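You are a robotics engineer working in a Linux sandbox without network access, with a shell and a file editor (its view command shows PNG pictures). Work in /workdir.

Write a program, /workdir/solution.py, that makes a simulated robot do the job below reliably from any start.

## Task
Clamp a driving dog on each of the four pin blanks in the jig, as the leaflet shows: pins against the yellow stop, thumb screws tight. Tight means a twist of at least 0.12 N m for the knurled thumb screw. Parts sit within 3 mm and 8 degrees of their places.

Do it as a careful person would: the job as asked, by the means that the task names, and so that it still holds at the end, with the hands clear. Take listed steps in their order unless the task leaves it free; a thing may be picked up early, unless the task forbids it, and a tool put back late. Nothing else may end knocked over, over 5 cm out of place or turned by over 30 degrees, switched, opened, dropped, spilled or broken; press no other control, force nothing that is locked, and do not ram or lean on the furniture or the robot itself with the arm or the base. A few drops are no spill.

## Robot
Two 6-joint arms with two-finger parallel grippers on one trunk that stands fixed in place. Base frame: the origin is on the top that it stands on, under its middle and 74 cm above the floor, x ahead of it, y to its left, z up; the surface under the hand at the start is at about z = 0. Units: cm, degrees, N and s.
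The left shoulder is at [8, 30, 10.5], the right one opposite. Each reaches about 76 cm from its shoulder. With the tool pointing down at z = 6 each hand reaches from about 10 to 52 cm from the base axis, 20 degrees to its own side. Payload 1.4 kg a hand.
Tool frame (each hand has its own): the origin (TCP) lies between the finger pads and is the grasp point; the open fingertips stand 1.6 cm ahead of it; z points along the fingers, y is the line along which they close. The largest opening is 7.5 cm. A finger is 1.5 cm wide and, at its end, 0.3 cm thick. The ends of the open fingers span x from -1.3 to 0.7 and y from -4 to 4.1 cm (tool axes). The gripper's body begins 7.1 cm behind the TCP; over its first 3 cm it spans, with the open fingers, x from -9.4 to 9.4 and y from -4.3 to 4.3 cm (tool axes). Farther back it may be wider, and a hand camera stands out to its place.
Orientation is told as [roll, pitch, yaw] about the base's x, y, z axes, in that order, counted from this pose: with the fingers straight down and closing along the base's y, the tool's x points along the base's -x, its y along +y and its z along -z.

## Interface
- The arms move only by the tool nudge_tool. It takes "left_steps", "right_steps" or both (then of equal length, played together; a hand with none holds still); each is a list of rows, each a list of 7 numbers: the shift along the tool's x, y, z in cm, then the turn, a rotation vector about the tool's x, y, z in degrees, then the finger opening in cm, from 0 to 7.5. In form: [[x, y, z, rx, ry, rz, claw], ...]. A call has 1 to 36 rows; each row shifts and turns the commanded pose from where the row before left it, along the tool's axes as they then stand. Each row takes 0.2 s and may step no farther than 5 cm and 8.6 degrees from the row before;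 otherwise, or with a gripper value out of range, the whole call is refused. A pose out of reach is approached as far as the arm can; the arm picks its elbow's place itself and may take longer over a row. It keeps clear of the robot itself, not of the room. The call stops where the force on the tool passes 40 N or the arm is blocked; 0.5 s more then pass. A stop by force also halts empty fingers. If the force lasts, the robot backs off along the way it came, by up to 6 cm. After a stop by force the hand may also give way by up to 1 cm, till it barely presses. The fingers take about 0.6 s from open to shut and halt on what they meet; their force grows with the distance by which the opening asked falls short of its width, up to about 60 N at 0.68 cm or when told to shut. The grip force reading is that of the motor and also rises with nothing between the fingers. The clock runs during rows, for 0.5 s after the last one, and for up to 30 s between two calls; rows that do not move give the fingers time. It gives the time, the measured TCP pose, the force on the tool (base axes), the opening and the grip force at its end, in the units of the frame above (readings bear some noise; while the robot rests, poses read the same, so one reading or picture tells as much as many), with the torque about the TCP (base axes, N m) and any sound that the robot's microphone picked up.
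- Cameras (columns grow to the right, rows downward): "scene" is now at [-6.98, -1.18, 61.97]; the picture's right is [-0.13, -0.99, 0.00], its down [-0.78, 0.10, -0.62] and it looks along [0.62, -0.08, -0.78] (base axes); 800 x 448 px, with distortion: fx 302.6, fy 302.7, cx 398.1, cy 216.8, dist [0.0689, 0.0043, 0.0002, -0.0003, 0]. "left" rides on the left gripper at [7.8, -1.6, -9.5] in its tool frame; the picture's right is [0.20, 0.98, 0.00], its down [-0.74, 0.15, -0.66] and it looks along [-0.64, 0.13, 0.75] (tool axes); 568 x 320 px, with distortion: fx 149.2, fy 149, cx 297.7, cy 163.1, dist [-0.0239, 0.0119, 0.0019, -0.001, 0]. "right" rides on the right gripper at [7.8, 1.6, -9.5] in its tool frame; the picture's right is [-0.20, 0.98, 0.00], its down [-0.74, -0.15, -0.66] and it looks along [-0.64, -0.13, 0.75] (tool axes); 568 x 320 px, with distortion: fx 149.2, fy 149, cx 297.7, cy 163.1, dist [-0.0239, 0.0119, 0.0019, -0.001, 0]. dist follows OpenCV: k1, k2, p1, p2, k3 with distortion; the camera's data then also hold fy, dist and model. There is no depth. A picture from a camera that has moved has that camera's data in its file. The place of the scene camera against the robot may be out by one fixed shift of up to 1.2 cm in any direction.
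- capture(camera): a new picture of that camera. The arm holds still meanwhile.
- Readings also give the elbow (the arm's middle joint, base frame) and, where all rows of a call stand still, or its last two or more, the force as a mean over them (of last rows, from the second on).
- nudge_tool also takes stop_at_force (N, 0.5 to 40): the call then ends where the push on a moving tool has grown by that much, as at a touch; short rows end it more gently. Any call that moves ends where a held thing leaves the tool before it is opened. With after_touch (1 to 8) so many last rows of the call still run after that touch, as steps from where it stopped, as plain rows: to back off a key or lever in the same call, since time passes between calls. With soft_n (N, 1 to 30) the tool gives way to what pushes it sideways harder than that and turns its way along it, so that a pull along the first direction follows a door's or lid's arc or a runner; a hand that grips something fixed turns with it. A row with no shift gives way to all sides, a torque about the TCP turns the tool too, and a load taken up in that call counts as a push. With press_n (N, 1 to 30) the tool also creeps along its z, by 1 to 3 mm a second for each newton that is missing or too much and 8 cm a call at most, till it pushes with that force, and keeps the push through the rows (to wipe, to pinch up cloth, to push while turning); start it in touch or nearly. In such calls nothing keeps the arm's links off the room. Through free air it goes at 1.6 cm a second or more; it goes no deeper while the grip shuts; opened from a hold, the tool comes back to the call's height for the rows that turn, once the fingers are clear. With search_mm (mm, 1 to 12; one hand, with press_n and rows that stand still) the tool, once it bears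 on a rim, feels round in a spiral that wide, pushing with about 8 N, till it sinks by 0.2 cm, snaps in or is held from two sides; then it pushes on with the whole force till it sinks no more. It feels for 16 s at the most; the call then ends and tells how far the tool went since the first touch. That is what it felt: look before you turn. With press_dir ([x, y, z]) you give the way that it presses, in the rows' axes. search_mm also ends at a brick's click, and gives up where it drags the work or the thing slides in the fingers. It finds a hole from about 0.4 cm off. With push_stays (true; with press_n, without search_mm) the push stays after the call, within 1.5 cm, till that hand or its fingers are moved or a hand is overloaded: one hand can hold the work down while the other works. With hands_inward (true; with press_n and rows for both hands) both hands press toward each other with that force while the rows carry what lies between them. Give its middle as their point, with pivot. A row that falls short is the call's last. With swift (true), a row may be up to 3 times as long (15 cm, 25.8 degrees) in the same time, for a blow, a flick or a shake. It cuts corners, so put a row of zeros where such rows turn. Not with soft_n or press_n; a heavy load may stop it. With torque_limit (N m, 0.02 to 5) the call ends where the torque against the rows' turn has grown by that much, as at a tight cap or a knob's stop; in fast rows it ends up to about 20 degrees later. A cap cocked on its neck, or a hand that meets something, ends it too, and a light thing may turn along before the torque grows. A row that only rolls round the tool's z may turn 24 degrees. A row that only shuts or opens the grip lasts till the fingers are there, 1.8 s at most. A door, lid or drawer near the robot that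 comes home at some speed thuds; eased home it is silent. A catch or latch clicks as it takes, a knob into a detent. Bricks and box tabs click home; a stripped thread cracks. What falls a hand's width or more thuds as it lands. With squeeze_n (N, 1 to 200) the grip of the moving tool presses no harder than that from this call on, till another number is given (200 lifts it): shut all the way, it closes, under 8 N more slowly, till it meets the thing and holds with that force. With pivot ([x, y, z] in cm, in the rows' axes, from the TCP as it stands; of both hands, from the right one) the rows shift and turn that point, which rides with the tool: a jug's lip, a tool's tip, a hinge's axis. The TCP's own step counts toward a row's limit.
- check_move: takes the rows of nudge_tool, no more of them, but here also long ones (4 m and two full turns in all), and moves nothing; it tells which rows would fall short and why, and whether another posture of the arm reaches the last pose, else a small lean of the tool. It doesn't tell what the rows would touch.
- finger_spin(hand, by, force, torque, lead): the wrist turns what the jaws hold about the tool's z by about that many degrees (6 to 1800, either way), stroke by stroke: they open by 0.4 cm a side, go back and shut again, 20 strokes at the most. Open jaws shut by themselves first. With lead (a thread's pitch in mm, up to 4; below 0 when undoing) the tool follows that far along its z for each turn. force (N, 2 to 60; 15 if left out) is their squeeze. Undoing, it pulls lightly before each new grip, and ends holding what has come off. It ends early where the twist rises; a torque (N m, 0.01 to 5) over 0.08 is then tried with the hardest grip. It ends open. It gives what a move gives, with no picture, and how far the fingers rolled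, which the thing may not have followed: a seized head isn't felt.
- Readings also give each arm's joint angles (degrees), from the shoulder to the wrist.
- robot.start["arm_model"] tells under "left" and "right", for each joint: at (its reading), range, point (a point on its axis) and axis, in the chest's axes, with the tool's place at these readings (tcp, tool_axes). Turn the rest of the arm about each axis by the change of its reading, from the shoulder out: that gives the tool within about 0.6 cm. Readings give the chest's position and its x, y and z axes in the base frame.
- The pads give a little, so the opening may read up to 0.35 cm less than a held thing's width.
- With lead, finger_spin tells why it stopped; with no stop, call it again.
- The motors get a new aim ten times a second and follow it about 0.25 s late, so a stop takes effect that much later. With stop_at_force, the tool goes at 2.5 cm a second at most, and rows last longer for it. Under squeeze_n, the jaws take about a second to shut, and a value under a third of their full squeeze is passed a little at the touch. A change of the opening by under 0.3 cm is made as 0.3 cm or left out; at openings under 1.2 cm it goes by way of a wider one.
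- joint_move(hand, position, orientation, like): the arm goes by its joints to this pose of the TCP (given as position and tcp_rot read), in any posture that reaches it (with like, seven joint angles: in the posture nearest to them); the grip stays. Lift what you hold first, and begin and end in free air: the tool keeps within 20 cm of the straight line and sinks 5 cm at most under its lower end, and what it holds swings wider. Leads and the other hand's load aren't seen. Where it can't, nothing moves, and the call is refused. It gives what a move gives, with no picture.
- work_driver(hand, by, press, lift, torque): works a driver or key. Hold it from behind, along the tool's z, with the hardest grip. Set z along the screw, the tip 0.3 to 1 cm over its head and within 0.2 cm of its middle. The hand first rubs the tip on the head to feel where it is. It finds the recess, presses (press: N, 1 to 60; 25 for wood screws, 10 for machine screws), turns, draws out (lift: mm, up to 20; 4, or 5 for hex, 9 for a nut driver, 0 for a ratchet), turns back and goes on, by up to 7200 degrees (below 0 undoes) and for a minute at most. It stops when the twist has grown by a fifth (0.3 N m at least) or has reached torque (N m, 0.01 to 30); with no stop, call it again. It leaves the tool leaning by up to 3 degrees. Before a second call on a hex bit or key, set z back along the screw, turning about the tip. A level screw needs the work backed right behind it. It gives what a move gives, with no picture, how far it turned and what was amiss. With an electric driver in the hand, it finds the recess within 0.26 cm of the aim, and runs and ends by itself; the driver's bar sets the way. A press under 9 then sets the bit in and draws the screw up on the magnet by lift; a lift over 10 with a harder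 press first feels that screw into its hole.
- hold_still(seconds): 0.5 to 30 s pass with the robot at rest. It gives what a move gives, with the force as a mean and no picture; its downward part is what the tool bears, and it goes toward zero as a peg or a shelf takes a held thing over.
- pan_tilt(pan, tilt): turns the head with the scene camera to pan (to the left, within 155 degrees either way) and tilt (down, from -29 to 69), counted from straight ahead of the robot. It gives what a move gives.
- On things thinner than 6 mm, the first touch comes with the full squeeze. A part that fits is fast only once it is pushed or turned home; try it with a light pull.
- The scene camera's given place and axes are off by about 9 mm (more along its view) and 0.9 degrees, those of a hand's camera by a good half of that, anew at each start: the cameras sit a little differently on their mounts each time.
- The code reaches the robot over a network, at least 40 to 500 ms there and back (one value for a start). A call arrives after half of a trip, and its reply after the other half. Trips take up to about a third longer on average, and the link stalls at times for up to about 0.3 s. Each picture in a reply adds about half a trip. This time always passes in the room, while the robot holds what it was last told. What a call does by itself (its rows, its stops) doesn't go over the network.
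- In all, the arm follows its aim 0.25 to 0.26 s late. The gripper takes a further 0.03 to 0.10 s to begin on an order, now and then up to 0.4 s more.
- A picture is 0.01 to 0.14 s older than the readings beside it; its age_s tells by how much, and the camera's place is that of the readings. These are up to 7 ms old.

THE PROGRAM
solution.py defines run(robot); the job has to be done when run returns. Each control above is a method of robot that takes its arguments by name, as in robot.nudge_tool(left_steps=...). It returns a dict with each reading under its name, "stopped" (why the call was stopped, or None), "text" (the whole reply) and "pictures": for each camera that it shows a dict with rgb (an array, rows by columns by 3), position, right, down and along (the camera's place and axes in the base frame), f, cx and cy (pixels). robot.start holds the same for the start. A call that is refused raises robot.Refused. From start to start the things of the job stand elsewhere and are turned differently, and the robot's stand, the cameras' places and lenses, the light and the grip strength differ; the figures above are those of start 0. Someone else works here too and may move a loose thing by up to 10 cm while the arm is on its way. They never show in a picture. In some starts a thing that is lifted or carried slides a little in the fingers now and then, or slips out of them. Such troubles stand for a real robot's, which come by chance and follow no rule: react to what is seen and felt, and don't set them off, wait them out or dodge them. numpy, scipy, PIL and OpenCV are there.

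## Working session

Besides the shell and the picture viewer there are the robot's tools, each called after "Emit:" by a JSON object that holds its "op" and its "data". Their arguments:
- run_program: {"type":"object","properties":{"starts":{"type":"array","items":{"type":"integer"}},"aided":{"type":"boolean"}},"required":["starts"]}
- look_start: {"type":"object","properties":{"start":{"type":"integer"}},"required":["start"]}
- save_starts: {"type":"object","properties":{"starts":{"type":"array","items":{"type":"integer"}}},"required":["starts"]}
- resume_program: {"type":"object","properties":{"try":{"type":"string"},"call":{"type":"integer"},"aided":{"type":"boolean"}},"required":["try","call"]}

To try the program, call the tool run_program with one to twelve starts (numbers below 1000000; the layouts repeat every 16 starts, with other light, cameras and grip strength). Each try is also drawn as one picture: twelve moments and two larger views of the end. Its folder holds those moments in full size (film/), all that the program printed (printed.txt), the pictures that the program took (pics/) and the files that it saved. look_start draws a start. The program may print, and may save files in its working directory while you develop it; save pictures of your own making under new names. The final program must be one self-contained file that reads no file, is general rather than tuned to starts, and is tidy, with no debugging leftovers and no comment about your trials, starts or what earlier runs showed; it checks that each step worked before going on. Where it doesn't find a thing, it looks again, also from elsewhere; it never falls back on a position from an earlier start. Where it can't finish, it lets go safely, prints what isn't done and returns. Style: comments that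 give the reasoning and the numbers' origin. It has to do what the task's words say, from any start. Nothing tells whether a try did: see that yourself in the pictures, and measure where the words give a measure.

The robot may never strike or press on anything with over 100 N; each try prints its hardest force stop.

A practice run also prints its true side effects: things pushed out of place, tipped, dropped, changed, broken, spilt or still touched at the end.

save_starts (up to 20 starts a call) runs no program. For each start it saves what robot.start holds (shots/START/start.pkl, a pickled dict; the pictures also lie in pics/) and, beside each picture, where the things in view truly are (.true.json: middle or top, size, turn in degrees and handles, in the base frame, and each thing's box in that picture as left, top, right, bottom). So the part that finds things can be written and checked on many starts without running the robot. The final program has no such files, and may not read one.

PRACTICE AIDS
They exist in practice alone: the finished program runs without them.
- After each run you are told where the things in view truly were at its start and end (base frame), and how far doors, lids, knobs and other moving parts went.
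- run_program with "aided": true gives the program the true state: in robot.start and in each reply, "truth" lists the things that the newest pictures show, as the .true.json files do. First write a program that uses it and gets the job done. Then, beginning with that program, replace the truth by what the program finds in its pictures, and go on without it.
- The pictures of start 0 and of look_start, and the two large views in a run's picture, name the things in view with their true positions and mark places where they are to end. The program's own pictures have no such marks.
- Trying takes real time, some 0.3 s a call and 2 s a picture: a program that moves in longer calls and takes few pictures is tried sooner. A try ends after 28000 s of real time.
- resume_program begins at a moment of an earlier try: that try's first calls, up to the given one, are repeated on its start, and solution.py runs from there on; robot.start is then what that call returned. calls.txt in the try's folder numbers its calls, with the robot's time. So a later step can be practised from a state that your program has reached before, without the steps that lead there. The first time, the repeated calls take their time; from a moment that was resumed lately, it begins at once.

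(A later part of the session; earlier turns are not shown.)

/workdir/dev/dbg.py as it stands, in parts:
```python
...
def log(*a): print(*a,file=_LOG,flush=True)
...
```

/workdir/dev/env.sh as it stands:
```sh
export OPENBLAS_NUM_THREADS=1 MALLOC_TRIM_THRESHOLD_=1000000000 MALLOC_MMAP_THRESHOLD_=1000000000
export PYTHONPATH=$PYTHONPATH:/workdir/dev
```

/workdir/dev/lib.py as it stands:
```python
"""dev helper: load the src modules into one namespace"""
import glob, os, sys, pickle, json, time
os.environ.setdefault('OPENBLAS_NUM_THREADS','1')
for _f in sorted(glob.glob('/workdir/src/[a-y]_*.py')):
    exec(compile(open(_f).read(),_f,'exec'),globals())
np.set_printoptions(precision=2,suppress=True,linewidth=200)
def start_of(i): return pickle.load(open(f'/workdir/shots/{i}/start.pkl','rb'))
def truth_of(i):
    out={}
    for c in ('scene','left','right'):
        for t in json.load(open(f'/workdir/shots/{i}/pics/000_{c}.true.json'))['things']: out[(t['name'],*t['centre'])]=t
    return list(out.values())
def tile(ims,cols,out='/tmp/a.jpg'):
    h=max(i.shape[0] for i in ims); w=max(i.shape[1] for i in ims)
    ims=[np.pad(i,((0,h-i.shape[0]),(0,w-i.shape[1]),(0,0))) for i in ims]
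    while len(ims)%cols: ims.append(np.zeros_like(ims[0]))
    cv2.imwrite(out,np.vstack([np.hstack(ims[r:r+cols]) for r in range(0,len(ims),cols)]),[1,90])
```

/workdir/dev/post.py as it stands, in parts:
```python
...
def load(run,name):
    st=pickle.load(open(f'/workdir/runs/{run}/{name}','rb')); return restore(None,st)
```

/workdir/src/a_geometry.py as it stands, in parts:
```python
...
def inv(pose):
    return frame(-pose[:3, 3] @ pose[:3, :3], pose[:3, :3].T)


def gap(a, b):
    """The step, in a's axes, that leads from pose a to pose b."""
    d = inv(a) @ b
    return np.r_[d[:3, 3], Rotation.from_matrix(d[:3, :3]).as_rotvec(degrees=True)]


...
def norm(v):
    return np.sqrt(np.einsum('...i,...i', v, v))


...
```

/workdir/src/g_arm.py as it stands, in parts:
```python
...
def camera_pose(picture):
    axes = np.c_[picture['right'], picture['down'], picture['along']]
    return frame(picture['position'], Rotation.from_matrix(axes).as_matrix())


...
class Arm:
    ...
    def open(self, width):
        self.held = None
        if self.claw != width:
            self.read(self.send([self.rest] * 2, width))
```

Emit:
{"op": "run_program", "data": {"starts": [1,6,8,9,10,11,13,17,20,21,23,24]}}

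```text
start 1: the program ran to its end; ended at 410 s after 233 calls; force stops 1, the hardest at 40 N; side effects: none; picture: runs/020_start1/film.png
truly, at the start (base frame, cm): tailed driving dog middle [34.8, -43.9, 3.7], turned -92.0 degrees; plain pin blank middle [27.8, 26.2, 2.6], turned -83.0 degrees; tailed driving dog middle [34.5, -50.3, 3.7], turned -92.0 degrees; plain pin blank middle [28.3, 22.0, 2.6], turned -83.0 degrees; tailed driving dog middle [41.2, -44.2, 3.7], turned -92.0 degrees; plain pin blank middle [28.8, 17.9, 2.6], turned -83.0 degrees; tailed driving dog middle [40.9, -50.6, 3.7], turned -92.0 degrees; plain pin blank middle [29.3, 13.7, 2.6], turned -83.0 degrees; knurled thumb screw middle [23.0, -39.0, 1.8], turned -92.0 degrees; knurled thumb screw middle [22.8, -44.2, 1.8], turned -92.0 degrees; knurled thumb screw middle [28.2, -39.2, 1.8], turned -92.0 degrees; knurled thumb screw middle [28.0, -44.4, 1.8], turned -92.0 degrees; pin rest middle [28.6, 19.9, 1.4], turned -83.0 degrees; screw block middle [25.5, -41.7, 0.9], turned -92.0 degrees; dog block middle [37.8, -47.3, 1.4], turned -92.0 degrees; brown crate middle [67.0, 35.5, 5.2], turned -87.0 degrees
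truly, at the end (base frame, cm): tailed driving dog middle [35.4, -27.5, 4.3], turned -90.0 degrees; plain pin blank middle [30.0, -6.5, 5.6], turned -90.0 degrees; tailed driving dog middle [35.4, -13.5, 4.3], turned 90.0 degrees; plain pin blank middle [29.8, -13.5, 5.6], turned -90.0 degrees; tailed driving dog middle [35.4, -20.5, 4.3], turned 90.0 degrees; tailed driving dog middle [35.4, -6.5, 4.3], turned 90.0 degrees; plain pin blank middle [26.7, -27.5, 5.6], turned -90.0 degrees; knurled thumb screw middle [23.0, -39.0, 1.8], turned -92.0 degrees; knurled thumb screw middle [22.8, -44.2, 1.8], turned -92.0 degrees; knurled thumb screw middle [28.2, -39.2, 1.8], turned -92.0 degrees; knurled thumb screw middle [28.0, -44.4, 1.8], turned -92.0 degrees; screw block middle [25.5, -41.7, 0.9], turned -92.0 degrees; dog block middle [37.8, -47.3, 1.4], turned -93.0 degrees; pin rest middle [28.6, 19.9, 1.4], turned -83.0 degrees; leaflet middle [54.8, -8.1, 13.3], turned -83.0 degrees
TROUBLE the right arm stopped: stopped in row 1 (right hand): the force on the tool passed its limit at 40 N (the readings are from after the stop); the commanded pose is now the measured one {'dog': 4, 'pin': 2, 'screw': 0} ['fit_next', 'push_home', 'clasp', 'g', 'grip', 'g', 'send']
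calls 233 views 74 real 518 cpu 99

start 6: the program ran to its end; ended at 22 s after 7 calls; force stops 0; side effects: none; picture: runs/020_start6/film.png
truly, at the start (base frame, cm): tailed driving dog middle [35.5, -58.8, 3.7], turned -89.0 degrees; plain pin blank middle [36.9, -3.7, 2.6], turned -115.0 degrees; tailed driving dog middle [35.6, -65.2, 3.7], turned -89.0 degrees; plain pin blank middle [35.1, -7.5, 2.6], turned -115.0 degrees; tailed driving dog middle [41.9, -58.7, 3.7], turned -89.0 degrees; plain pin blank middle [33.3, -11.3, 2.6], turned -115.0 degrees; tailed driving dog middle [42.0, -65.1, 3.7], turned -89.0 degrees; plain pin blank middle [31.6, -15.1, 2.6], turned -115.0 degrees; knurled thumb screw middle [22.6, -59.5, 1.8], turned -77.0 degrees; knurled thumb screw middle [23.7, -64.6, 1.8], turned -77.0 degrees; knurled thumb screw middle [27.6, -58.4, 1.8], turned -77.0 degrees; knurled thumb screw middle [28.8, -63.4, 1.8], turned -77.0 degrees; leaflet middle [57.2, -32.0, 13.3], turned -87.0 degrees; pin rest middle [34.2, -9.4, 1.4], turned -115.0 degrees; brown crate middle [67.0, 15.5, 5.2], turned -87.0 degrees; dog block middle [38.8, -62.0, 1.4], turned -89.0 degrees
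truly, at the end (base frame, cm): tailed driving dog middle [35.5, -58.8, 3.7], turned -89.0 degrees; plain pin blank middle [36.9, -3.7, 2.6], turned -115.0 degrees; tailed driving dog middle [35.6, -65.2, 3.7], turned -89.0 degrees; plain pin blank middle [35.1, -7.5, 2.6], turned -115.0 degrees; tailed driving dog middle [41.9, -58.7, 3.7], turned -89.0 degrees; plain pin blank middle [33.3, -11.3, 2.6], turned -115.0 degrees; tailed driving dog middle [42.0, -65.1, 3.7], turned -89.0 degrees; plain pin blank middle [31.6, -15.1, 2.6], turned -115.0 degrees; knurled thumb screw middle [22.6, -59.5, 1.8], turned -77.0 degrees; knurled thumb screw middle [23.7, -64.6, 1.8], turned -77.0 degrees; knurled thumb screw middle [27.6, -58.4, 1.8], turned -77.0 degrees; knurled thumb screw middle [28.8, -63.4, 1.8], turned -77.0 degrees; leaflet middle [57.2, -32.0, 13.3], turned -87.0 degrees; pin rest middle [34.2, -9.4, 1.4], turned -115.0 degrees; dog block middle [38.8, -62.0, 1.4], turned -89.0 degrees; screw block middle [25.7, -61.5, 0.9], turned -77.0 degrees
TROUBLE no clear way for the right arm {'dog': 0, 'pin': 0, 'screw': 0} ['fit_next', 'take', 'reach', 'go', 'route']
calls 7 views 8 real 58 cpu 19

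start 8: the program ran to its end; ended at 250 s after 162 calls; force stops 0; side effects: dog pin is still touched; picture: runs/020_start8/film.png
truly, at the start (base frame, cm): tailed driving dog middle [34.5, -42.9, 3.7], turned -77.0 degrees; plain pin blank middle [29.1, 32.0, 2.6], turned -117.0 degrees; tailed driving dog middle [35.9, -49.2, 3.7], turned -77.0 degrees; plain pin blank middle [27.2, 28.2, 2.6], turned -117.0 degrees; tailed driving dog middle [40.7, -41.5, 3.7], turned -77.0 degrees; plain pin blank middle [25.3, 24.5, 2.6], turned -117.0 degrees; tailed driving dog middle [42.1, -47.7, 3.7], turned -77.0 degrees; plain pin blank middle [23.3, 20.8, 2.6], turned -117.0 degrees; knurled thumb screw middle [15.2, -37.0, 1.8], turned -92.0 degrees; knurled thumb screw middle [15.0, -42.2, 1.8], turned -92.0 degrees; knurled thumb screw middle [20.4, -37.3, 1.8], turned -92.0 degrees; knurled thumb screw middle [20.2, -42.4, 1.8], turned -92.0 degrees; pin rest middle [26.2, 26.4, 1.4], turned -117.0 degrees; screw block middle [17.7, -39.7, 0.9], turned -92.0 degrees; dog block middle [38.3, -45.3, 1.4], turned -77.0 degrees; brown crate middle [67.0, 35.5, 5.2], turned -87.0 degrees
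truly, at the end (base frame, cm): tailed driving dog middle [35.4, -27.5, 4.3], turned -90.0 degrees; plain pin blank middle [29.1, 32.0, 2.6], turned -117.0 degrees; tailed driving dog middle [35.4, -6.5, 4.3], turned 90.0 degrees; plain pin blank middle [26.9, -6.5, 5.6], turned -90.0 degrees; tailed driving dog middle [35.4, -20.5, 4.3], turned -91.0 degrees; plain pin blank middle [25.3, 24.5, 2.6], turned -117.0 degrees; tailed driving dog middle [35.4, -13.5, 4.3], turned 90.0 degrees; plain pin blank middle [23.3, 20.8, 2.6], turned -117.0 degrees; knurled thumb screw middle [15.2, -37.0, 1.8], turned -92.0 degrees; knurled thumb screw middle [20.4, -37.3, 1.8], turned -92.0 degrees; knurled thumb screw middle [20.2, -42.4, 1.8], turned -92.0 degrees; screw block middle [17.7, -39.7, 0.9], turned -92.0 degrees; leaflet middle [54.7, -13.0, 13.3], turned -97.0 degrees; dog block middle [38.3, -45.3, 1.4], turned -77.0 degrees; pin rest middle [26.2, 26.4, 1.4], turned -117.0 degrees
TROUBLE the fingers shut to 0.0 cm on a pin {'dog': 4, 'pin': 0, 'screw': 0} ['fit_next', 'push_home', 'clasp']
calls 162 views 51 real 360 cpu 56

start 9: the program ran to its end; ended at 659 s after 311 calls; force stops 0; side effects: none; picture: runs/020_start9/film.png
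truly, at the start (base frame, cm): tailed driving dog middle [35.2, -38.6, 3.7], turned -102.0 degrees; plain pin blank middle [31.8, 28.4, 2.6], turned -118.0 degrees; tailed driving dog middle [33.9, -44.9, 3.7], turned -102.0 degrees; plain pin blank middle [29.8, 24.7, 2.6], turned -118.0 degrees; tailed driving dog middle [41.5, -40.0, 3.7], turned -102.0 degrees; plain pin blank middle [27.8, 21.0, 2.6], turned -118.0 degrees; tailed driving dog middle [40.2, -46.2, 3.7], turned -102.0 degrees; plain pin blank middle [25.8, 17.3, 2.6], turned -118.0 degrees; knurled thumb screw middle [22.3, -37.4, 1.8], turned -111.0 degrees; knurled thumb screw middle [20.4, -42.3, 1.8], turned -111.0 degrees; knurled thumb screw middle [27.1, -39.3, 1.8], turned -111.0 degrees; knurled thumb screw middle [25.3, -44.2, 1.8], turned -111.0 degrees; pin rest middle [28.8, 22.8, 1.4], turned -118.0 degrees; screw block middle [23.8, -40.8, 0.9], turned -111.0 degrees; dog block middle [37.7, -42.4, 1.4], turned -102.0 degrees; brown crate middle [67.0, 35.5, 5.2], turned -87.0 degrees
truly, at the end (base frame, cm): tailed driving dog middle [35.4, -20.5, 4.3], turned 90.0 degrees; plain pin blank middle [30.0, -13.5, 5.6], turned -90.0 degrees; tailed driving dog middle [35.4, -6.5, 4.3], turned 90.0 degrees; plain pin blank middle [30.0, -6.5, 5.6], turned -90.0 degrees; tailed driving dog middle [35.4, -13.5, 4.3], turned -90.0 degrees; plain pin blank middle [27.8, 20.9, 2.6], turned -118.0 degrees; tailed driving dog middle [35.4, -27.5, 4.3], turned 90.0 degrees; plain pin blank middle [29.2, -20.5, 5.6], turned 90.0 degrees; knurled thumb screw middle [22.3, -37.4, 1.8], turned -111.0 degrees; knurled thumb screw middle [20.4, -42.3, 1.8], turned -111.0 degrees; knurled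 thumb screw middle [27.1, -39.3, 1.8], turned -111.0 degrees; knurled thumb screw middle [25.3, -44.2, 1.8], turned -111.0 degrees; screw block middle [23.8, -40.8, 0.9], turned -111.0 degrees; dog block middle [37.7, -42.5, 1.4], turned -102.0 degrees; pin rest middle [28.8, 22.8, 1.4], turned -118.0 degrees; leaflet middle [59.5, -16.0, 13.3], turned -82.0 degrees
TROUBLE the pin does not reach the stop {'dog': 4, 'pin': 2, 'screw': 0} ['fit_next', 'push_home']
calls 311 views 91 real 673 cpu 113

start 10: the program ran to its end; ended at 526 s after 280 calls; force stops 0; side effects: none; picture: runs/020_start10/film.png
truly, at the start (base frame, cm): tailed driving dog middle [34.5, -43.9, 3.7], turned -98.0 degrees; plain pin blank middle [30.3, 29.4, 2.6], turned -82.0 degrees; tailed driving dog middle [33.6, -50.3, 3.7], turned -98.0 degrees; plain pin blank middle [30.9, 25.2, 2.6], turned -82.0 degrees; tailed driving dog middle [40.9, -44.9, 3.7], turned -98.0 degrees; plain pin blank middle [31.5, 21.0, 2.6], turned -82.0 degrees; tailed driving dog middle [39.9, -51.2, 3.7], turned -98.0 degrees; plain pin blank middle [32.1, 16.9, 2.6], turned -82.0 degrees; knurled thumb screw middle [18.4, -42.2, 1.8], turned -65.0 degrees; knurled thumb screw middle [20.6, -46.9, 1.8], turned -65.0 degrees; knurled thumb screw middle [23.1, -39.9, 1.8], turned -65.0 degrees; knurled thumb screw middle [25.3, -44.6, 1.8], turned -65.0 degrees; pin rest middle [31.2, 23.1, 1.4], turned -82.0 degrees; screw block middle [21.8, -43.4, 0.9], turned -65.0 degrees; dog block middle [37.2, -47.6, 1.4], turned -98.0 degrees; brown crate middle [67.0, 35.5, 5.2], turned -87.0 degrees
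truly, at the end (base frame, cm): tailed driving dog middle [35.4, -27.5, 4.3], turned 91.0 degrees; plain pin blank middle [30.0, -6.5, 5.6], turned -90.0 degrees; tailed driving dog middle [35.4, -6.5, 4.3], turned 90.0 degrees; plain pin blank middle [26.8, -20.5, 5.6], turned -90.0 degrees; tailed driving dog middle [35.4, -20.5, 4.3], turned 90.0 degrees; plain pin blank middle [30.0, -13.5, 5.6], turned -90.0 degrees; tailed driving dog middle [35.4, -13.5, 4.3], turned -90.0 degrees; plain pin blank middle [32.1, 16.9, 2.6], turned -82.0 degrees; knurled thumb screw middle [18.4, -42.2, 1.8], turned -65.0 degrees; knurled thumb screw middle [23.1, -39.9, 1.8], turned -65.0 degrees; knurled thumb screw middle [25.3, -44.6, 1.8], turned -65.0 degrees; screw block middle [21.8, -43.4, 0.9], turned -65.0 degrees; leaflet middle [56.2, -16.0, 13.3], turned -83.0 degrees; dog block middle [37.2, -47.6, 1.4], turned -98.0 degrees; pin rest middle [31.2, 23.1, 1.4], turned -82.0 degrees
TROUBLE the jig is not where it was {'dog': 4, 'pin': 2, 'screw': 0} ['fit_next', 'place', 'let_go', 'see_part', 'see_home']
calls 280 views 91 real 587 cpu 100

start 11: the program ran to its end; ended at 432 s after 258 calls; force stops 0; side effects: none; picture: runs/020_start11/film.png
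truly, at the start (base frame, cm): tailed driving dog middle [35.2, -39.7, 3.7], turned -107.0 degrees; plain pin blank middle [24.7, 33.4, 2.6], turned -67.0 degrees; tailed driving dog middle [33.3, -45.8, 3.7], turned -107.0 degrees; plain pin blank middle [26.4, 29.5, 2.6], turned -67.0 degrees; tailed driving dog middle [41.3, -41.6, 3.7], turned -107.0 degrees; plain pin blank middle [28.1, 25.6, 2.6], turned -67.0 degrees; tailed driving dog middle [39.4, -47.7, 3.7], turned -107.0 degrees; plain pin blank middle [29.7, 21.8, 2.6], turned -67.0 degrees; knurled thumb screw middle [14.2, -40.8, 1.8], turned -79.0 degrees; knurled thumb screw middle [15.2, -45.9, 1.8], turned -79.0 degrees; knurled thumb screw middle [19.3, -39.8, 1.8], turned -79.0 degrees; knurled thumb screw middle [20.3, -44.9, 1.8], turned -79.0 degrees; screw block middle [17.3, -42.9, 0.9], turned -79.0 degrees; pin rest middle [27.2, 27.6, 1.4], turned -67.0 degrees; dog block middle [37.3, -43.7, 1.4], turned -107.0 degrees; brown crate middle [67.0, 35.5, 5.2], turned -87.0 degrees
truly, at the end (base frame, cm): tailed driving dog middle [35.4, -13.5, 4.3], turned -90.0 degrees; plain pin blank middle [29.8, -13.5, 5.6], turned -90.0 degrees; tailed driving dog middle [35.4, -6.5, 4.3], turned 91.0 degrees; plain pin blank middle [30.0, -6.5, 5.6], turned -90.0 degrees; tailed driving dog middle [35.4, -20.5, 4.3], turned 90.0 degrees; plain pin blank middle [28.1, 25.6, 2.6], turned -67.0 degrees; tailed driving dog middle [35.4, -27.5, 4.3], turned 90.0 degrees; plain pin blank middle [29.7, 21.8, 2.6], turned -67.0 degrees; knurled thumb screw middle [19.3, -39.8, 1.8], turned -79.0 degrees; knurled thumb screw middle [20.3, -44.9, 1.8], turned -79.0 degrees; screw block middle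 [17.3, -42.9, 0.9], turned -79.0 degrees; dog block middle [37.3, -43.7, 1.4], turned -107.0 degrees; leaflet middle [59.0, -23.0, 13.3], turned -86.0 degrees; pin rest middle [27.2, 27.6, 1.4], turned -67.0 degrees
TROUBLE the pin does not reach the stop {'dog': 4, 'pin': 1, 'screw': 0} ['fit_next', 'push_home']
calls 258 views 79 real 528 cpu 95

start 13: the program ran to its end; ended at 339 s after 248 calls; force stops 0; side effects: none; picture: runs/020_start13/film.png
truly, at the start (base frame, cm): tailed driving dog middle [34.0, -37.9, 3.7], turned -95.0 degrees; plain pin blank middle [33.8, 25.9, 2.6], turned -100.0 degrees; tailed driving dog middle [33.5, -44.3, 3.7], turned -95.0 degrees; plain pin blank middle [33.1, 21.8, 2.6], turned -100.0 degrees; tailed driving dog middle [40.4, -38.5, 3.7], turned -95.0 degrees; plain pin blank middle [32.3, 17.7, 2.6], turned -100.0 degrees; tailed driving dog middle [39.8, -44.9, 3.7], turned -95.0 degrees; plain pin blank middle [31.5, 13.5, 2.6], turned -100.0 degrees; knurled thumb screw middle [19.8, -41.2, 1.8], turned -116.0 degrees; knurled thumb screw middle [17.5, -45.8, 1.8], turned -116.0 degrees; knurled thumb screw middle [24.4, -43.5, 1.8], turned -116.0 degrees; knurled thumb screw middle [22.1, -48.2, 1.8], turned -116.0 degrees; screw block middle [21.0, -44.7, 0.9], turned -116.0 degrees; pin rest middle [32.7, 19.7, 1.4], turned -100.0 degrees; dog block middle [36.9, -41.4, 1.4], turned -95.0 degrees; brown crate middle [67.0, 35.5, 5.2], turned -87.0 degrees
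truly, at the end (base frame, cm): tailed driving dog middle [35.4, -13.5, 4.3], turned -89.0 degrees; plain pin blank middle [27.1, -6.5, 5.6], turned -90.0 degrees; tailed driving dog middle [35.4, -6.4, 4.3], turned 90.0 degrees; plain pin blank middle [33.1, 21.8, 2.6], turned -100.0 degrees; tailed driving dog middle [35.4, -20.5, 4.3], turned 90.0 degrees; plain pin blank middle [32.3, 17.7, 2.6], turned -100.0 degrees; tailed driving dog middle [35.4, -27.5, 4.3], turned -90.0 degrees; plain pin blank middle [31.5, 13.5, 2.6], turned -100.0 degrees; knurled thumb screw middle [19.8, -41.2, 1.8], turned -116.0 degrees; knurled thumb screw middle [24.4, -43.5, 1.8], turned -116.0 degrees; knurled thumb screw middle [22.1, -48.2, 1.8], turned -116.0 degrees; screw block middle [21.0, -44.7, 0.9], turned -116.0 degrees; pin rest middle [32.7, 19.7, 1.4], turned -100.0 degrees; dog block middle [37.0, -41.4, 1.4], turned -95.0 degrees; leaflet middle [56.9, -10.2, 13.3], turned -83.0 degrees
TROUBLE the fingers shut to 0.08 cm on a pin {'dog': 4, 'pin': 0, 'screw': 0} ['fit_next', 'push_home', 'clasp']
calls 248 views 77 real 481 cpu 70

start 17: the program ran to its end; ended at 310 s after 153 calls; force stops 0; side effects: dog pin is still touched; picture: runs/020_start17/film.png
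truly, at the start (base frame, cm): tailed driving dog middle [34.8, -43.9, 3.7], turned -92.0 degrees; plain pin blank middle [27.8, 26.2, 2.6], turned -83.0 degrees; tailed driving dog middle [34.5, -50.3, 3.7], turned -92.0 degrees; plain pin blank middle [28.3, 22.0, 2.6], turned -83.0 degrees; tailed driving dog middle [41.2, -44.2, 3.7], turned -92.0 degrees; plain pin blank middle [28.8, 17.9, 2.6], turned -83.0 degrees; tailed driving dog middle [40.9, -50.6, 3.7], turned -92.0 degrees; plain pin blank middle [29.3, 13.7, 2.6], turned -83.0 degrees; knurled thumb screw middle [23.0, -39.0, 1.8], turned -92.0 degrees; knurled thumb screw middle [22.8, -44.2, 1.8], turned -92.0 degrees; knurled thumb screw middle [28.2, -39.2, 1.8], turned -92.0 degrees; knurled thumb screw middle [28.0, -44.4, 1.8], turned -92.0 degrees; pin rest middle [28.6, 19.9, 1.4], turned -83.0 degrees; screw block middle [25.5, -41.7, 0.9], turned -92.0 degrees; dog block middle [37.8, -47.3, 1.4], turned -92.0 degrees; brown crate middle [67.0, 35.5, 5.2], turned -87.0 degrees
truly, at the end (base frame, cm): tailed driving dog middle [35.4, -27.5, 4.3], turned 90.0 degrees; plain pin blank middle [27.1, -5.9, 8.3], turned -89.0 degrees; tailed driving dog middle [35.4, -6.5, 4.3], turned 90.0 degrees; plain pin blank middle [28.3, 22.0, 2.6], turned -83.0 degrees; tailed driving dog middle [35.4, -20.5, 4.3], turned 91.0 degrees; plain pin blank middle [28.8, 17.9, 2.6], turned -83.0 degrees; tailed driving dog middle [35.4, -13.5, 4.3], turned 89.0 degrees; plain pin blank middle [29.3, 13.7, 2.6], turned -83.0 degrees; knurled thumb screw middle [23.0, -39.0, 1.8], turned -92.0 degrees; knurled thumb screw middle [22.8, -44.2, 1.8], turned -92.0 degrees; knurled thumb screw middle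 [28.2, -39.2, 1.8], turned -92.0 degrees; knurled thumb screw middle [28.0, -44.4, 1.8], turned -92.0 degrees; screw block middle [25.5, -41.7, 0.9], turned -92.0 degrees; leaflet middle [54.8, -8.1, 13.3], turned -83.0 degrees; pin rest middle [28.6, 19.9, 1.4], turned -83.0 degrees; dog block middle [37.8, -47.3, 1.4], turned -92.0 degrees
TROUBLE the jig is not where it was {'dog': 4, 'pin': 0, 'screw': 0} ['fit_next', 'place', 'lay', 'bring', 'see_held', 'see_home']
calls 153 views 55 real 445 cpu 60

start 20: the program ran to its end; ended at 317 s after 191 calls; force stops 0; side effects: none; picture: runs/020_start20/film.png
truly, at the start (base frame, cm): tailed driving dog middle [33.3, -41.8, 3.7], turned -67.0 degrees; plain pin blank middle [31.5, 31.6, 2.6], turned -73.0 degrees; tailed driving dog middle [35.8, -47.7, 3.7], turned -67.0 degrees; plain pin blank middle [32.8, 27.6, 2.6], turned -73.0 degrees; tailed driving dog middle [39.2, -39.4, 3.7], turned -67.0 degrees; plain pin blank middle [34.0, 23.6, 2.6], turned -73.0 degrees; tailed driving dog middle [41.7, -45.3, 3.7], turned -67.0 degrees; plain pin blank middle [35.2, 19.6, 2.6], turned -73.0 degrees; knurled thumb screw middle [19.1, -38.8, 1.8], turned -80.0 degrees; knurled thumb screw middle [20.0, -43.9, 1.8], turned -80.0 degrees; knurled thumb screw middle [24.2, -37.9, 1.8], turned -80.0 degrees; knurled thumb screw middle [25.1, -43.0, 1.8], turned -80.0 degrees; pin rest middle [33.4, 25.6, 1.4], turned -73.0 degrees; screw block middle [22.1, -40.9, 0.9], turned -80.0 degrees; dog block middle [37.5, -43.5, 1.4], turned -67.0 degrees; brown crate middle [67.0, 35.5, 5.2], turned -87.0 degrees
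truly, at the end (base frame, cm): tailed driving dog middle [35.4, -27.5, 4.3], turned -89.0 degrees; plain pin blank middle [27.2, -13.5, 5.6], turned -90.0 degrees; tailed driving dog middle [35.4, -13.5, 4.3], turned 90.0 degrees; plain pin blank middle [32.8, 27.6, 2.6], turned -73.0 degrees; tailed driving dog middle [35.4, -20.5, 4.3], turned -92.0 degrees; plain pin blank middle [29.9, -6.5, 5.6], turned -90.0 degrees; tailed driving dog middle [35.4, -6.5, 4.3], turned 91.0 degrees; plain pin blank middle [35.2, 19.6, 2.6], turned -73.0 degrees; knurled thumb screw middle [19.1, -38.8, 1.8], turned -80.0 degrees; knurled thumb screw middle [20.0, -43.9, 1.8], turned -80.0 degrees; knurled thumb screw middle [24.2, -37.9, 1.8], turned -80.0 degrees; knurled thumb screw middle [25.1, -43.0, 1.8], turned -80.0 degrees; screw block middle [22.1, -40.9, 0.9], turned -80.0 degrees; leaflet middle [56.3, -13.4, 13.3], turned -91.0 degrees; dog block middle [37.5, -43.5, 1.4], turned -67.0 degrees; pin rest middle [33.4, 25.6, 1.4], turned -73.0 degrees
TROUBLE the fingers shut to 0.0 cm on a pin {'dog': 4, 'pin': 1, 'screw': 0} ['fit_next', 'push_home', 'clasp']
calls 191 views 59 real 439 cpu 72

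start 21: the program ran to its end; ended at 208 s after 117 calls; force stops 0; side effects: dog pin is still touched; picture: runs/020_start21/film.png
truly, at the start (base frame, cm): tailed driving dog middle [33.0, -37.4, 3.7], turned -95.0 degrees; plain pin blank middle [33.8, 30.2, 2.6], turned -82.0 degrees; tailed driving dog middle [32.5, -43.8, 3.7], turned -95.0 degrees; plain pin blank middle [34.4, 26.0, 2.6], turned -82.0 degrees; tailed driving dog middle [39.4, -38.0, 3.7], turned -95.0 degrees; plain pin blank middle [34.9, 21.8, 2.6], turned -82.0 degrees; tailed driving dog middle [38.9, -44.3, 3.7], turned -95.0 degrees; plain pin blank middle [35.5, 17.7, 2.6], turned -82.0 degrees; knurled thumb screw middle [18.5, -41.2, 1.8], turned -73.0 degrees; knurled thumb screw middle [20.0, -46.2, 1.8], turned -73.0 degrees; knurled thumb screw middle [23.5, -39.8, 1.8], turned -73.0 degrees; knurled thumb screw middle [25.0, -44.7, 1.8], turned -73.0 degrees; pin rest middle [34.7, 23.9, 1.4], turned -82.0 degrees; screw block middle [21.8, -43.0, 0.9], turned -73.0 degrees; dog block middle [36.0, -40.9, 1.4], turned -95.0 degrees; brown crate middle [67.0, 35.5, 5.2], turned -87.0 degrees
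truly, at the end (base frame, cm): tailed driving dog middle [35.4, -20.5, 4.3], turned 91.0 degrees; plain pin blank middle [27.0, -6.1, 8.2], turned -90.0 degrees; tailed driving dog middle [35.4, -6.5, 4.3], turned 90.0 degrees; plain pin blank middle [34.4, 26.0, 2.6], turned -82.0 degrees; tailed driving dog middle [35.4, -27.5, 4.3], turned 90.0 degrees; plain pin blank middle [34.9, 21.8, 2.6], turned -82.0 degrees; tailed driving dog middle [35.4, -13.5, 4.3], turned -90.0 degrees; plain pin blank middle [35.5, 17.7, 2.6], turned -82.0 degrees; knurled thumb screw middle [18.5, -41.2, 1.8], turned -73.0 degrees; knurled thumb screw middle [23.5, -39.8, 1.8], turned -73.0 degrees; knurled thumb screw middle [25.0, -44.7, 1.8], turned -73.0 degrees; screw block middle [21.8, -43.0, 0.9], turned -73.0 degrees; dog block middle [36.0, -40.9, 1.4], turned -95.0 degrees; pin rest middle [34.7, 23.9, 1.4], turned -82.0 degrees; leaflet middle [60.2, -18.8, 13.3], turned -103.0 degrees
TROUBLE the jig is not where it was {'dog': 4, 'pin': 0, 'screw': 0} ['fit_next', 'place', 'lay', 'bring', 'see_held', 'see_home']
calls 117 views 43 real 307 cpu 55

start 23: the program ran to its end; ended at 488 s after 303 calls; force stops 1, the hardest at 40 N; side effects: dog pin is still touched; picture: runs/020_start23/film.png
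truly, at the start (base frame, cm): tailed driving dog middle [33.4, -40.0, 3.7], turned -75.0 degrees; plain pin blank middle [35.0, 27.9, 2.6], turned -123.0 degrees; tailed driving dog middle [35.0, -46.2, 3.7], turned -75.0 degrees; plain pin blank middle [32.7, 24.4, 2.6], turned -123.0 degrees; tailed driving dog middle [39.6, -38.4, 3.7], turned -75.0 degrees; plain pin blank middle [30.5, 20.8, 2.6], turned -123.0 degrees; tailed driving dog middle [41.2, -44.6, 3.7], turned -75.0 degrees; plain pin blank middle [28.2, 17.3, 2.6], turned -123.0 degrees; knurled thumb screw middle [15.6, -40.5, 1.8], turned -73.0 degrees; knurled thumb screw middle [17.0, -45.4, 1.8], turned -73.0 degrees; knurled thumb screw middle [20.5, -39.0, 1.8], turned -73.0 degrees; knurled thumb screw middle [22.0, -44.0, 1.8], turned -73.0 degrees; pin rest middle [31.6, 22.6, 1.4], turned -123.0 degrees; screw block middle [18.8, -42.2, 0.9], turned -73.0 degrees; dog block middle [37.3, -42.3, 1.4], turned -75.0 degrees; brown crate middle [67.0, 35.5, 5.2], turned -87.0 degrees
truly, at the end (base frame, cm): tailed driving dog middle [35.4, -27.5, 4.3], turned -90.0 degrees; plain pin blank middle [30.0, -13.5, 5.6], turned -90.0 degrees; tailed driving dog middle [35.4, -6.5, 4.3], turned 90.0 degrees; plain pin blank middle [30.0, -6.5, 5.6], turned -90.0 degrees; tailed driving dog middle [35.4, -20.5, 4.3], turned -90.0 degrees; plain pin blank middle [30.0, -20.5, 5.6], turned -90.0 degrees; tailed driving dog middle [35.4, -13.5, 4.3], turned 90.0 degrees; plain pin blank middle [26.8, -27.5, 5.6], turned 90.0 degrees; knurled thumb screw middle [15.6, -40.5, 1.8], turned -73.0 degrees; knurled thumb screw middle [17.0, -45.4, 1.8], turned -73.0 degrees; knurled thumb screw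 middle [20.5, -39.0, 1.8], turned -73.0 degrees; knurled thumb screw middle [22.0, -44.0, 1.8], turned -73.0 degrees; screw block middle [18.8, -42.2, 0.9], turned -73.0 degrees; dog block middle [37.3, -42.3, 1.4], turned -75.0 degrees; leaflet middle [56.6, -25.1, 13.3], turned -92.0 degrees
TROUBLE the right arm stopped: stopped in row 1 (right hand): the force on the tool passed its limit at 40 N (the readings are from after the stop); the commanded pose is now the measured one {'dog': 4, 'pin': 3, 'screw': 0} ['fit_next', 'push_home', 'clasp', 'g', 'grip', 'g', 'send']
calls 303 views 87 real 580 cpu 108

start 24: the program ran to its end; ended at 605 s after 359 calls; force stops 1, the hardest at 40 N; side effects: none; picture: runs/020_start24/film.png
truly, at the start (base frame, cm): tailed driving dog middle [34.5, -42.9, 3.7], turned -77.0 degrees; plain pin blank middle [29.1, 32.0, 2.6], turned -117.0 degrees; tailed driving dog middle [35.9, -49.2, 3.7], turned -77.0 degrees; plain pin blank middle [27.2, 28.2, 2.6], turned -117.0 degrees; tailed driving dog middle [40.7, -41.5, 3.7], turned -77.0 degrees; plain pin blank middle [25.3, 24.5, 2.6], turned -117.0 degrees; tailed driving dog middle [42.1, -47.7, 3.7], turned -77.0 degrees; plain pin blank middle [23.3, 20.8, 2.6], turned -117.0 degrees; knurled thumb screw middle [15.2, -37.0, 1.8], turned -92.0 degrees; knurled thumb screw middle [15.0, -42.2, 1.8], turned -92.0 degrees; knurled thumb screw middle [20.4, -37.3, 1.8], turned -92.0 degrees; knurled thumb screw middle [20.2, -42.4, 1.8], turned -92.0 degrees; pin rest middle [26.2, 26.4, 1.4], turned -117.0 degrees; screw block middle [17.7, -39.7, 0.9], turned -92.0 degrees; dog block middle [38.3, -45.3, 1.4], turned -77.0 degrees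; brown crate middle [67.0, 35.5, 5.2], turned -87.0 degrees
truly, at the end (base frame, cm): tailed driving dog middle [35.4, -20.5, 4.3], turned -90.0 degrees; plain pin blank middle [30.0, -20.5, 5.6], turned -90.0 degrees; tailed driving dog middle [35.4, -13.5, 4.3], turned 90.0 degrees; plain pin blank middle [30.0, -13.5, 5.6], turned -90.0 degrees; tailed driving dog middle [35.4, -27.5, 4.3], turned -89.0 degrees; plain pin blank middle [29.9, -6.5, 5.6], turned -90.0 degrees; tailed driving dog middle [35.4, -6.5, 4.3], turned 90.0 degrees; plain pin blank middle [26.8, -27.5, 5.6], turned -90.0 degrees; knurled thumb screw middle [15.2, -37.0, 1.8], turned -92.0 degrees; knurled thumb screw middle [15.0, -42.2, 1.8], turned -92.0 degrees; knurled thumb screw middle [20.4, -37.3, 1.8], turned -92.0 degrees; knurled thumb screw middle [20.2, -42.4, 1.8], turned -92.0 degrees; screw block middle [17.7, -39.7, 0.9], turned -92.0 degrees; dog block middle [38.3, -45.3, 1.4], turned -77.0 degrees; leaflet middle [54.7, -13.0, 13.3], turned -97.0 degrees; pin rest middle [26.2, 26.2, 1.4], turned -117.0 degrees
TROUBLE the right arm stopped: stopped in row 1 (right hand): the force on the tool passed its limit at 40 N (the readings are from after the stop); the commanded pose is now the measured one {'dog': 4, 'pin': 3, 'screw': 0} ['fit_next', 'push_home', 'clasp', 'g', 'grip', 'g', 'send']
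calls 359 views 105 real 659 cpu 118
```

```bash
cd /workdir; cat > dev/tail.sh <<'E'
#!/bin/bash
# tail.sh run_start n : compact end of the log before the traceback
sed '/^Traceback/,$d' /workdir/runs/$1/log.txt | sed 's/ lead \[.*//; s/\[ */[/g; s/  */ /g' | grep -v 'fingers q' | tail -n $2 | cut -c1-${3:-170}
E
chmod +x dev/tail.sh; dev/tail.sh 020_start8 26; echo; dev/tail.sh 020_start17 14
```

```text
 move left n=3 short [0.04 -0.06 0.05 -0.18 0.12 -0.07] q [56.4 28.3 80.7 57.8 92.1 55.1] tw 0.01 w 1.12
 move left n=5 short [0. -0.74 1.19 -0.21 0. 0. ] q [56.5 26.7 72.9 67. 92.2 54.9] tw -0.04 w 2.3
-- view 46 left call 143 [26.32 -6.09 11.11]
 jig q=0.76 n=1046 s=5.7 moved [-0.05 -0. 0.01 0.01 0.01 -0.05] z 0.03
 pin q=0.69 n=106 s=0.2 moved [-0.05 0. -0. -0. -0. -0.02] in jig [-8.72 10.5 5.64] [57.3 -0.01 0. ]
SLIDE left stroke 3.45 z [0.34 0. -0.94]
 move left n=4 short [0.02 0.22 -0.13 -0.02 0.5 0.28] q [66.7 26. 73.2 69.8 109.3 63.1] tw -0.04 w 2.3
-- view 47 left call 145 [23.72 -6.58 11.03]
 jig q=0.75 n=1045 s=6.0 moved [0.01 -0.02 -0.07 0.08 -0.05 -0.02] z 0.03
 pin q=0.54 n=85 s=0.3 moved [-0.01 -0. -0. -0. -0.01 0. ] in jig [-8.73 10.5 5.64] [57.3 -0.01 0. ]
 move left n=3 short [0.14 0.06 0.14 0.18 0.02 -0.14] q [65.6 26.7 76.5 65.1 109.7 62.6] tw -0.01 w 2.3
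-- view 48 left call 147 [24.67 -6.69 9.22]
 jig q=0.77 n=1052 s=0.4 moved [-0.01 0. -0.02 0.03 0.02 -0.02] z 0.03
 pin q=0.62 n=94 s=0.3 moved [-0.01 0. -0. -0. -0. -0.01] in jig [-8.74 10.5 5.64] [57.3 -0.02 0. ]
 move left n=5 short [-0.23 1.13 0.39 -1.28 0.48 0.18] q [64.9 26.7 80. 61.4 109. 61.1] tw 0.04 w 2.32
 move left n=1 short [0. 1.33 0. -0.99 0.82 0. ] q [64.9 26.8 79.9 61.4 109. 61.1] tw 0.03 w 2.32
 move left n=1 short [0. 1.32 0. -0.95 0.8 -0. ] q [64.9 26.8 79.9 61.5 109. 61.1] tw 0.1 w 2.32
 move left n=1 short [-0. 1.33 0. -1. 0.7 -0. ] q [65. 26.8 79.9 61.5 109.1 61.2] tw -0.01 w 2.32
 move left n=1 short [-0. 1.33 0. -0.97 0.7 -0. ] q [65. 26.8 79.9 61.5 109.1 61.2] tw 0.0 w 2.32
 move left n=1 short [0. 1.31 0. -0.94 0.7 0. ] q [65. 26.8 79.9 61.5 109.1 61.1] tw -0.03 w 2.32
 move left n=1 short [0. 1.18 0. -1.11 0.72 -0. ] q [65. 27. 79.7 61.6 109.1 61.2] tw 0.01 w 2.32
 move left n=1 short [-0. 1.28 0. -0.97 0.69 -0. ] q [65. 27. 79.7 61.7 109.1 61.2] tw -0.03 w 2.32
 move left n=1 short [-0. 1.29 0. -0.96 0.6 -0. ] q [65. 27. 79.7 61.7 109.2 61.2] tw 0.01 w 2.32
 move left n=1 short [-0. 1.27 -0. -0.96 0.53 0. ] q [65.1 27. 79.7 61.7 109.4 61.2] tw 0.05 w 2.32
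 trim left 0.479
 grip 0.0

-- view 50 left call 143 [27.06 26.88 5.87]
 pin rest q=0.72 n=968 s=3.5 moved [0.05 0.03 -0.01 0.04 -0.06 0.02] z -0.0
 pin q=0.77 n=91 s=0.4 moved [0. -0.01 -0. 0. 0.01 0.01] z 2.59
 move left n=5 short [-0.07 -0.34 0.03 0.17 0. 0.18] q [8.9 -7.4 130.8 45.6 92.6 14.3] tw 0.0 w 2.31
 trim left 0.065
 grip 1.12
 move left n=4 short [0.06 -0.27 -0.37 -0. 0. 0.03] q [9.2 -9. 126.7 51.9 92.5 14.4] tw -0.01 w 1.12
 move left n=10 short [-0.21 -0.31 0.32 -0.39 -0.02 0.31] q [57.6 25.6 70.1 69.8 91.8 56.1] tw -0.05 w 1.12
-- view 51 left call 148 [26.95 -5.4 13.4 ]
 jig q=0.77 n=857 s=18.0 moved [0.64 -0.84 0.87 -1.53 -0.54 0.35] z 0.02
 pin q=0.67 n=95 s=0.7 moved [0.03 -0.01 0.01 0.05 2.18 -0.23] in jig [-9.5 11.4 12.04] [-57.27 0.94 -1.57]
 move left n=2 short [0.16 0.05 -0.77 -0.1 -0.73 0.13] q [55.7 27.3 76.5 61.9 90.1 55.8] tw 0.06 w 1.12
-- view 52 left call 150 [27.23 -5.21 9.1 ]
 jig NOT SEEN q=0.40 n=1075 s=36.3
```

```bash
cd /workdir; . dev/env.sh; python - <<'E'
import cv2,numpy as np
a=cv2.imread('runs/020_start8/v048.jpg')[150:800,350:1350]; b=cv2.imread('runs/020_start17/v052.jpg')
b=cv2.resize(b,None,fx=1000/b.shape[1],fy=1000/b.shape[1],interpolation=cv2.INTER_AREA)
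cv2.imwrite('/tmp/a.jpg',np.vstack([a,b]))
E
```

```text
(no output)
```

View /tmp/a.jpg

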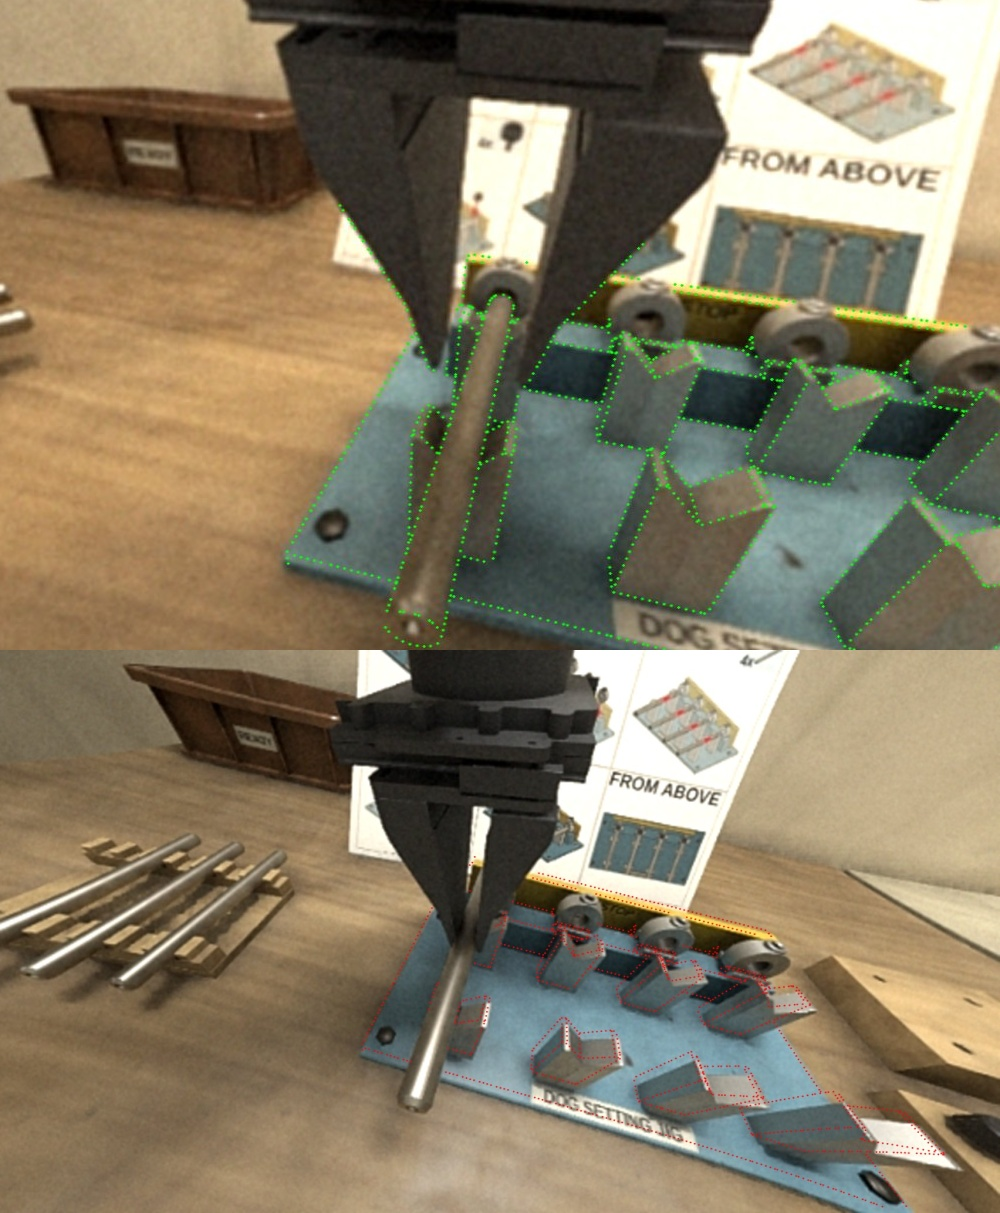

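```bash
cd /workdir; . dev/env.sh; ls runs/020_start17/pics | tail -12 | tr '\n' ' '; tail -8 runs/020_start17/calls.txt | cut -c1-200; cat > /tmp/t.py <<'E'
from lib import *
for run in ('17','21','10'):
    R=pickle.load(open(f'/workdir/runs/020_start{run}/rec.pkl','rb'))
    st=pickle.load(open(f'/workdir/runs/020_start{run}/trouble.pkl','rb'))['start']
    reads=[r for r in R if r[0]=='read']
    out=[]
    for side in ('left','right'):
        T=[r[3] for r in reads if r[1]==side]; mount=inv(T[0])@camera_pose(st['pictures'][side])
        for f in sorted(glob.glob(f'/workdir/runs/020_start{run}/pics/*{side}.json')):
            d=json.load(open(f)); C=camera_pose(d)
            g=min((gap(t@mount,C) for t in T),key=lambda g:norm(g[:3])+norm(g[3:])/5)
            out.append((f[-14:-5],round(norm(g[:3]),2),round(norm(g[3:]),2)))
    print(run,len(out),[(a,float(b),float(c)) for a,b,c in out if b>.05 or c>.2])
E
python /tmp/t.py; dev/tail.sh 020_start21 8;  dev/tail.sh 020_start10 8
```

```text
174_left.json 174_left.png 180_left.json 180_left.png 182_left.json 182_left.png 183_scene.json 183_scene.png 184_left.json 184_left.png 185_right.json 185_right.png 146 299.5 s nudge_tool
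147 304.6 s nudge_tool
148 304.9 s capture
149 307.4 s nudge_tool
150 307.8 s capture
151 308.6 s capture
152 309.2 s capture
153 309.8 s capture
17 53 [('/172_left', 0.06, 0.11), ('004_right', 0.12, 0.17), ('007_right', 0.12, 0.14), ('009_right', 0.13, 0.17), ('016_right', 0.07, 0.1), ('018_right', 0.07, 0.07), ('021_right', 0.12, 0.15), ('023_right', 0.07, 0.06), ('032_right', 0.07, 0.12), ('034_right', 0.07, 0.13), ('038_right', 0.1, 0.03), ('043_right', 0.08, 0.11), ('047_right', 0.06, 0.16), ('050_right', 0.06, 0.12), ('054_right', 0.08, 0.41), ('056_right', 0.09, 0.11), ('060_right', 0.08, 0.09), ('064_right', 0.1, 0.16), ('068_right', 0.1, 0.07), ('072_right', 0.01, 0.39), ('080_right', 0.1, 0.11), ('083_right', 0.07, 0.08), ('086_right', 0.15, 0.13), ('088_right', 0.1, 0.12), ('095_right', 0.14, 0.16), ('097_right', 0.08, 0.1), ('099_right', 0.1, 0.11), ('106_right', 0.14, 0.13), ('109_right', 0.13, 0.16), ('111_right', 0.11, 0.12), ('113_right', 0.13, 0.13), ('121_right', 0.07, 0.1), ('123_right', 0.11, 0.16), ('125_right', 0.11, 0.12), ('130_right', 0.13, 0.15), ('137_right', 0.1, 0.09), ('139_right', 0.08, 0.1), ('142_right', 0.11, 0.18), ('144_right', 0.13, 0.14), ('151_right', 0.12, 0.13), ('153_right', 0.13, 0.08), ('156_right', 0.1, 0.12), ('158_right', 0.11, 0.12), ('164_right', 0.1, 0.05), ('185_right', 0.09, 0.08)]
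21 41 [('004_right', 0.06, 0.11), ('009_right', 0.06, 0.09), ('016_right', 0.09, 0.11), ('018_right', 0.08, 0.1), ('021_right', 0.1, 0.09), ('025_right', 0.09, 0.13), ('028_right', 0.07, 0.11), ('035_right', 0.09, 0.08), ('042_right', 0.07, 0.16), ('049_right', 0.08, 0.07), ('051_right', 0.07, 0.07), ('053_right', 0.08, 0.03), ('061_right', 0.07, 0.07), ('063_right', 0.08, 0.12), ('066_right', 0.08, 0.09), ('068_right', 0.09, 0.11), ('075_right', 0.06, 0.1), ('077_right', 0.09, 0.13), ('079_right', 0.06, 0.11), ('096_right', 0.07, 0.08), ('111_right', 0.06, 0.12), ('113_right', 0.08, 0.13), ('120_right', 0.07, 0.11), ('140_right', 0.11, 0.18)]
10 89 [('/216_left', 0.06, 0.07), ('/234_left', 0.06, 0.08), ('/269_left', 0.06, 0.05), ('/296_left', 0.06, 0.1), ('/313_left', 0.12, 0.13), ('/319_left', 0.08, 0.12), ('/321_left', 0.09, 0.13), ('004_right', 0.09, 0.07), ('007_right', 0.09, 0.07), ('009_right', 0.07, 0.04), ('016_right', 0.07, 0.06), ('023_right', 0.08, 0.12), ('027_right', 0.03, 0.25), ('031_right', 0.06, 0.05), ('039_right', 0.06, 0.11), ('048_right', 0.06, 0.08), ('051_right', 0.07, 0.08), ('055_right', 0.06, 0.14), ('058_right', 0.02, 0.21), ('076_right', 0.1, 0.13), ('079_right', 0.09, 0.1), ('081_right', 0.09, 0.13), ('091_right', 0.12, 0.06), ('093_right', 0.1, 0.03), ('095_right', 0.06, 0.08), ('099_right', 0.12, 0.04), ('107_right', 0.07, 0.15), ('114_right', 0.08, 0.09), ('117_right', 0.07, 0.11), ('119_right', 0.07, 0.08), ('121_right', 0.1, 0.09), ('129_right', 0.07, 0.15), ('131_right', 0.07, 0.12), ('133_right', 0.06, 0.07), ('135_right', 0.06, 0.08), ('143_right', 0.06, 0.09), ('150_right', 0.09, 0.12), ('153_right', 0.11, 0.1), ('155_right', 0.08, 0.1), ('157_right', 0.07, 0.06), ('163_right', 0.07, 0.05), ('165_right', 0.06, 0.1), ('168_right', 0.08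, 0.1), ('170_right', 0.08, 0.07), ('176_right', 0.09, 0.09), ('322_right', 0.07, 0.21)]
 move left n=4 short [0. -0.43 -0.06 -0.11 0. 0. ] q [-1.4 7. 111.7 54.2 90.2 5.3] tw 0.03 w 1.12
 move left n=11 short [-0.24 0.05 -0.36 -0.22 0.55 0.14] q [55.7 26.6 68.9 72.8 89.8 55.2] tw -0.08 w 1.12
-- view 39 left call 112 [26.44 -5.9 13.39]
 jig q=0.82 n=916 s=5.4 moved [0.46 -0.41 0.45 -0.98 0.12 0.18] z -0.01
 pin q=0.80 n=106 s=0.8 moved [0.03 0. -0.01 0. 0.26 0.02] in jig [-9.76 11.06 12.2 ] [-57.3 0.67 0.29]
 move left n=2 short [0.03 -0.47 -0.08 -0.45 -0.38 0.18] q [54.4 27.9 75.9 64.4 89.7 54.8] tw 0.02 w 1.12
-- view 40 left call 114 [26.99 -6.06 9.14]
 jig NOT SEEN q=0.38 n=1108 s=17.4
 move left n=3 short [-0.05 -1.05 0.23 -0.62 -0.06 -0.24] q [63.8 49.3 48.7 61.1 94.1 67.2] tw 0.0 w 1.12
-- view 87 left call 272 [27.68 -19.71 6.65]
 jig q=0.72 n=904 s=36.6 moved [-0.01 0.09 0.1 0.06 0.05 0.01] z 0.0
 pin q=0.62 n=91 s=0.2 moved [0. -0. -0. -0. 0.05 0.01] in jig [-8.68 -3.38 5.74] [-57.3 -0.24 0.51]
 move left n=3 short [-0.01 -0.24 0.1 -0.01 0.18 -0.05] q [63.7 48. 51.9 57.9 93.8 67. ] tw 0.04 w 1.12
 move left n=5 short [0.25 -0.05 0.83 -0.14 -0.29 -0.01] q [64.1 43.8 49.2 64.3 94.3 67.5] tw -0.07 w 2.32
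-- view 88 left call 277 [26.82 -18.76 10.76]
 jig NOT SEEN q=0.26 n=817 s=29.6
```

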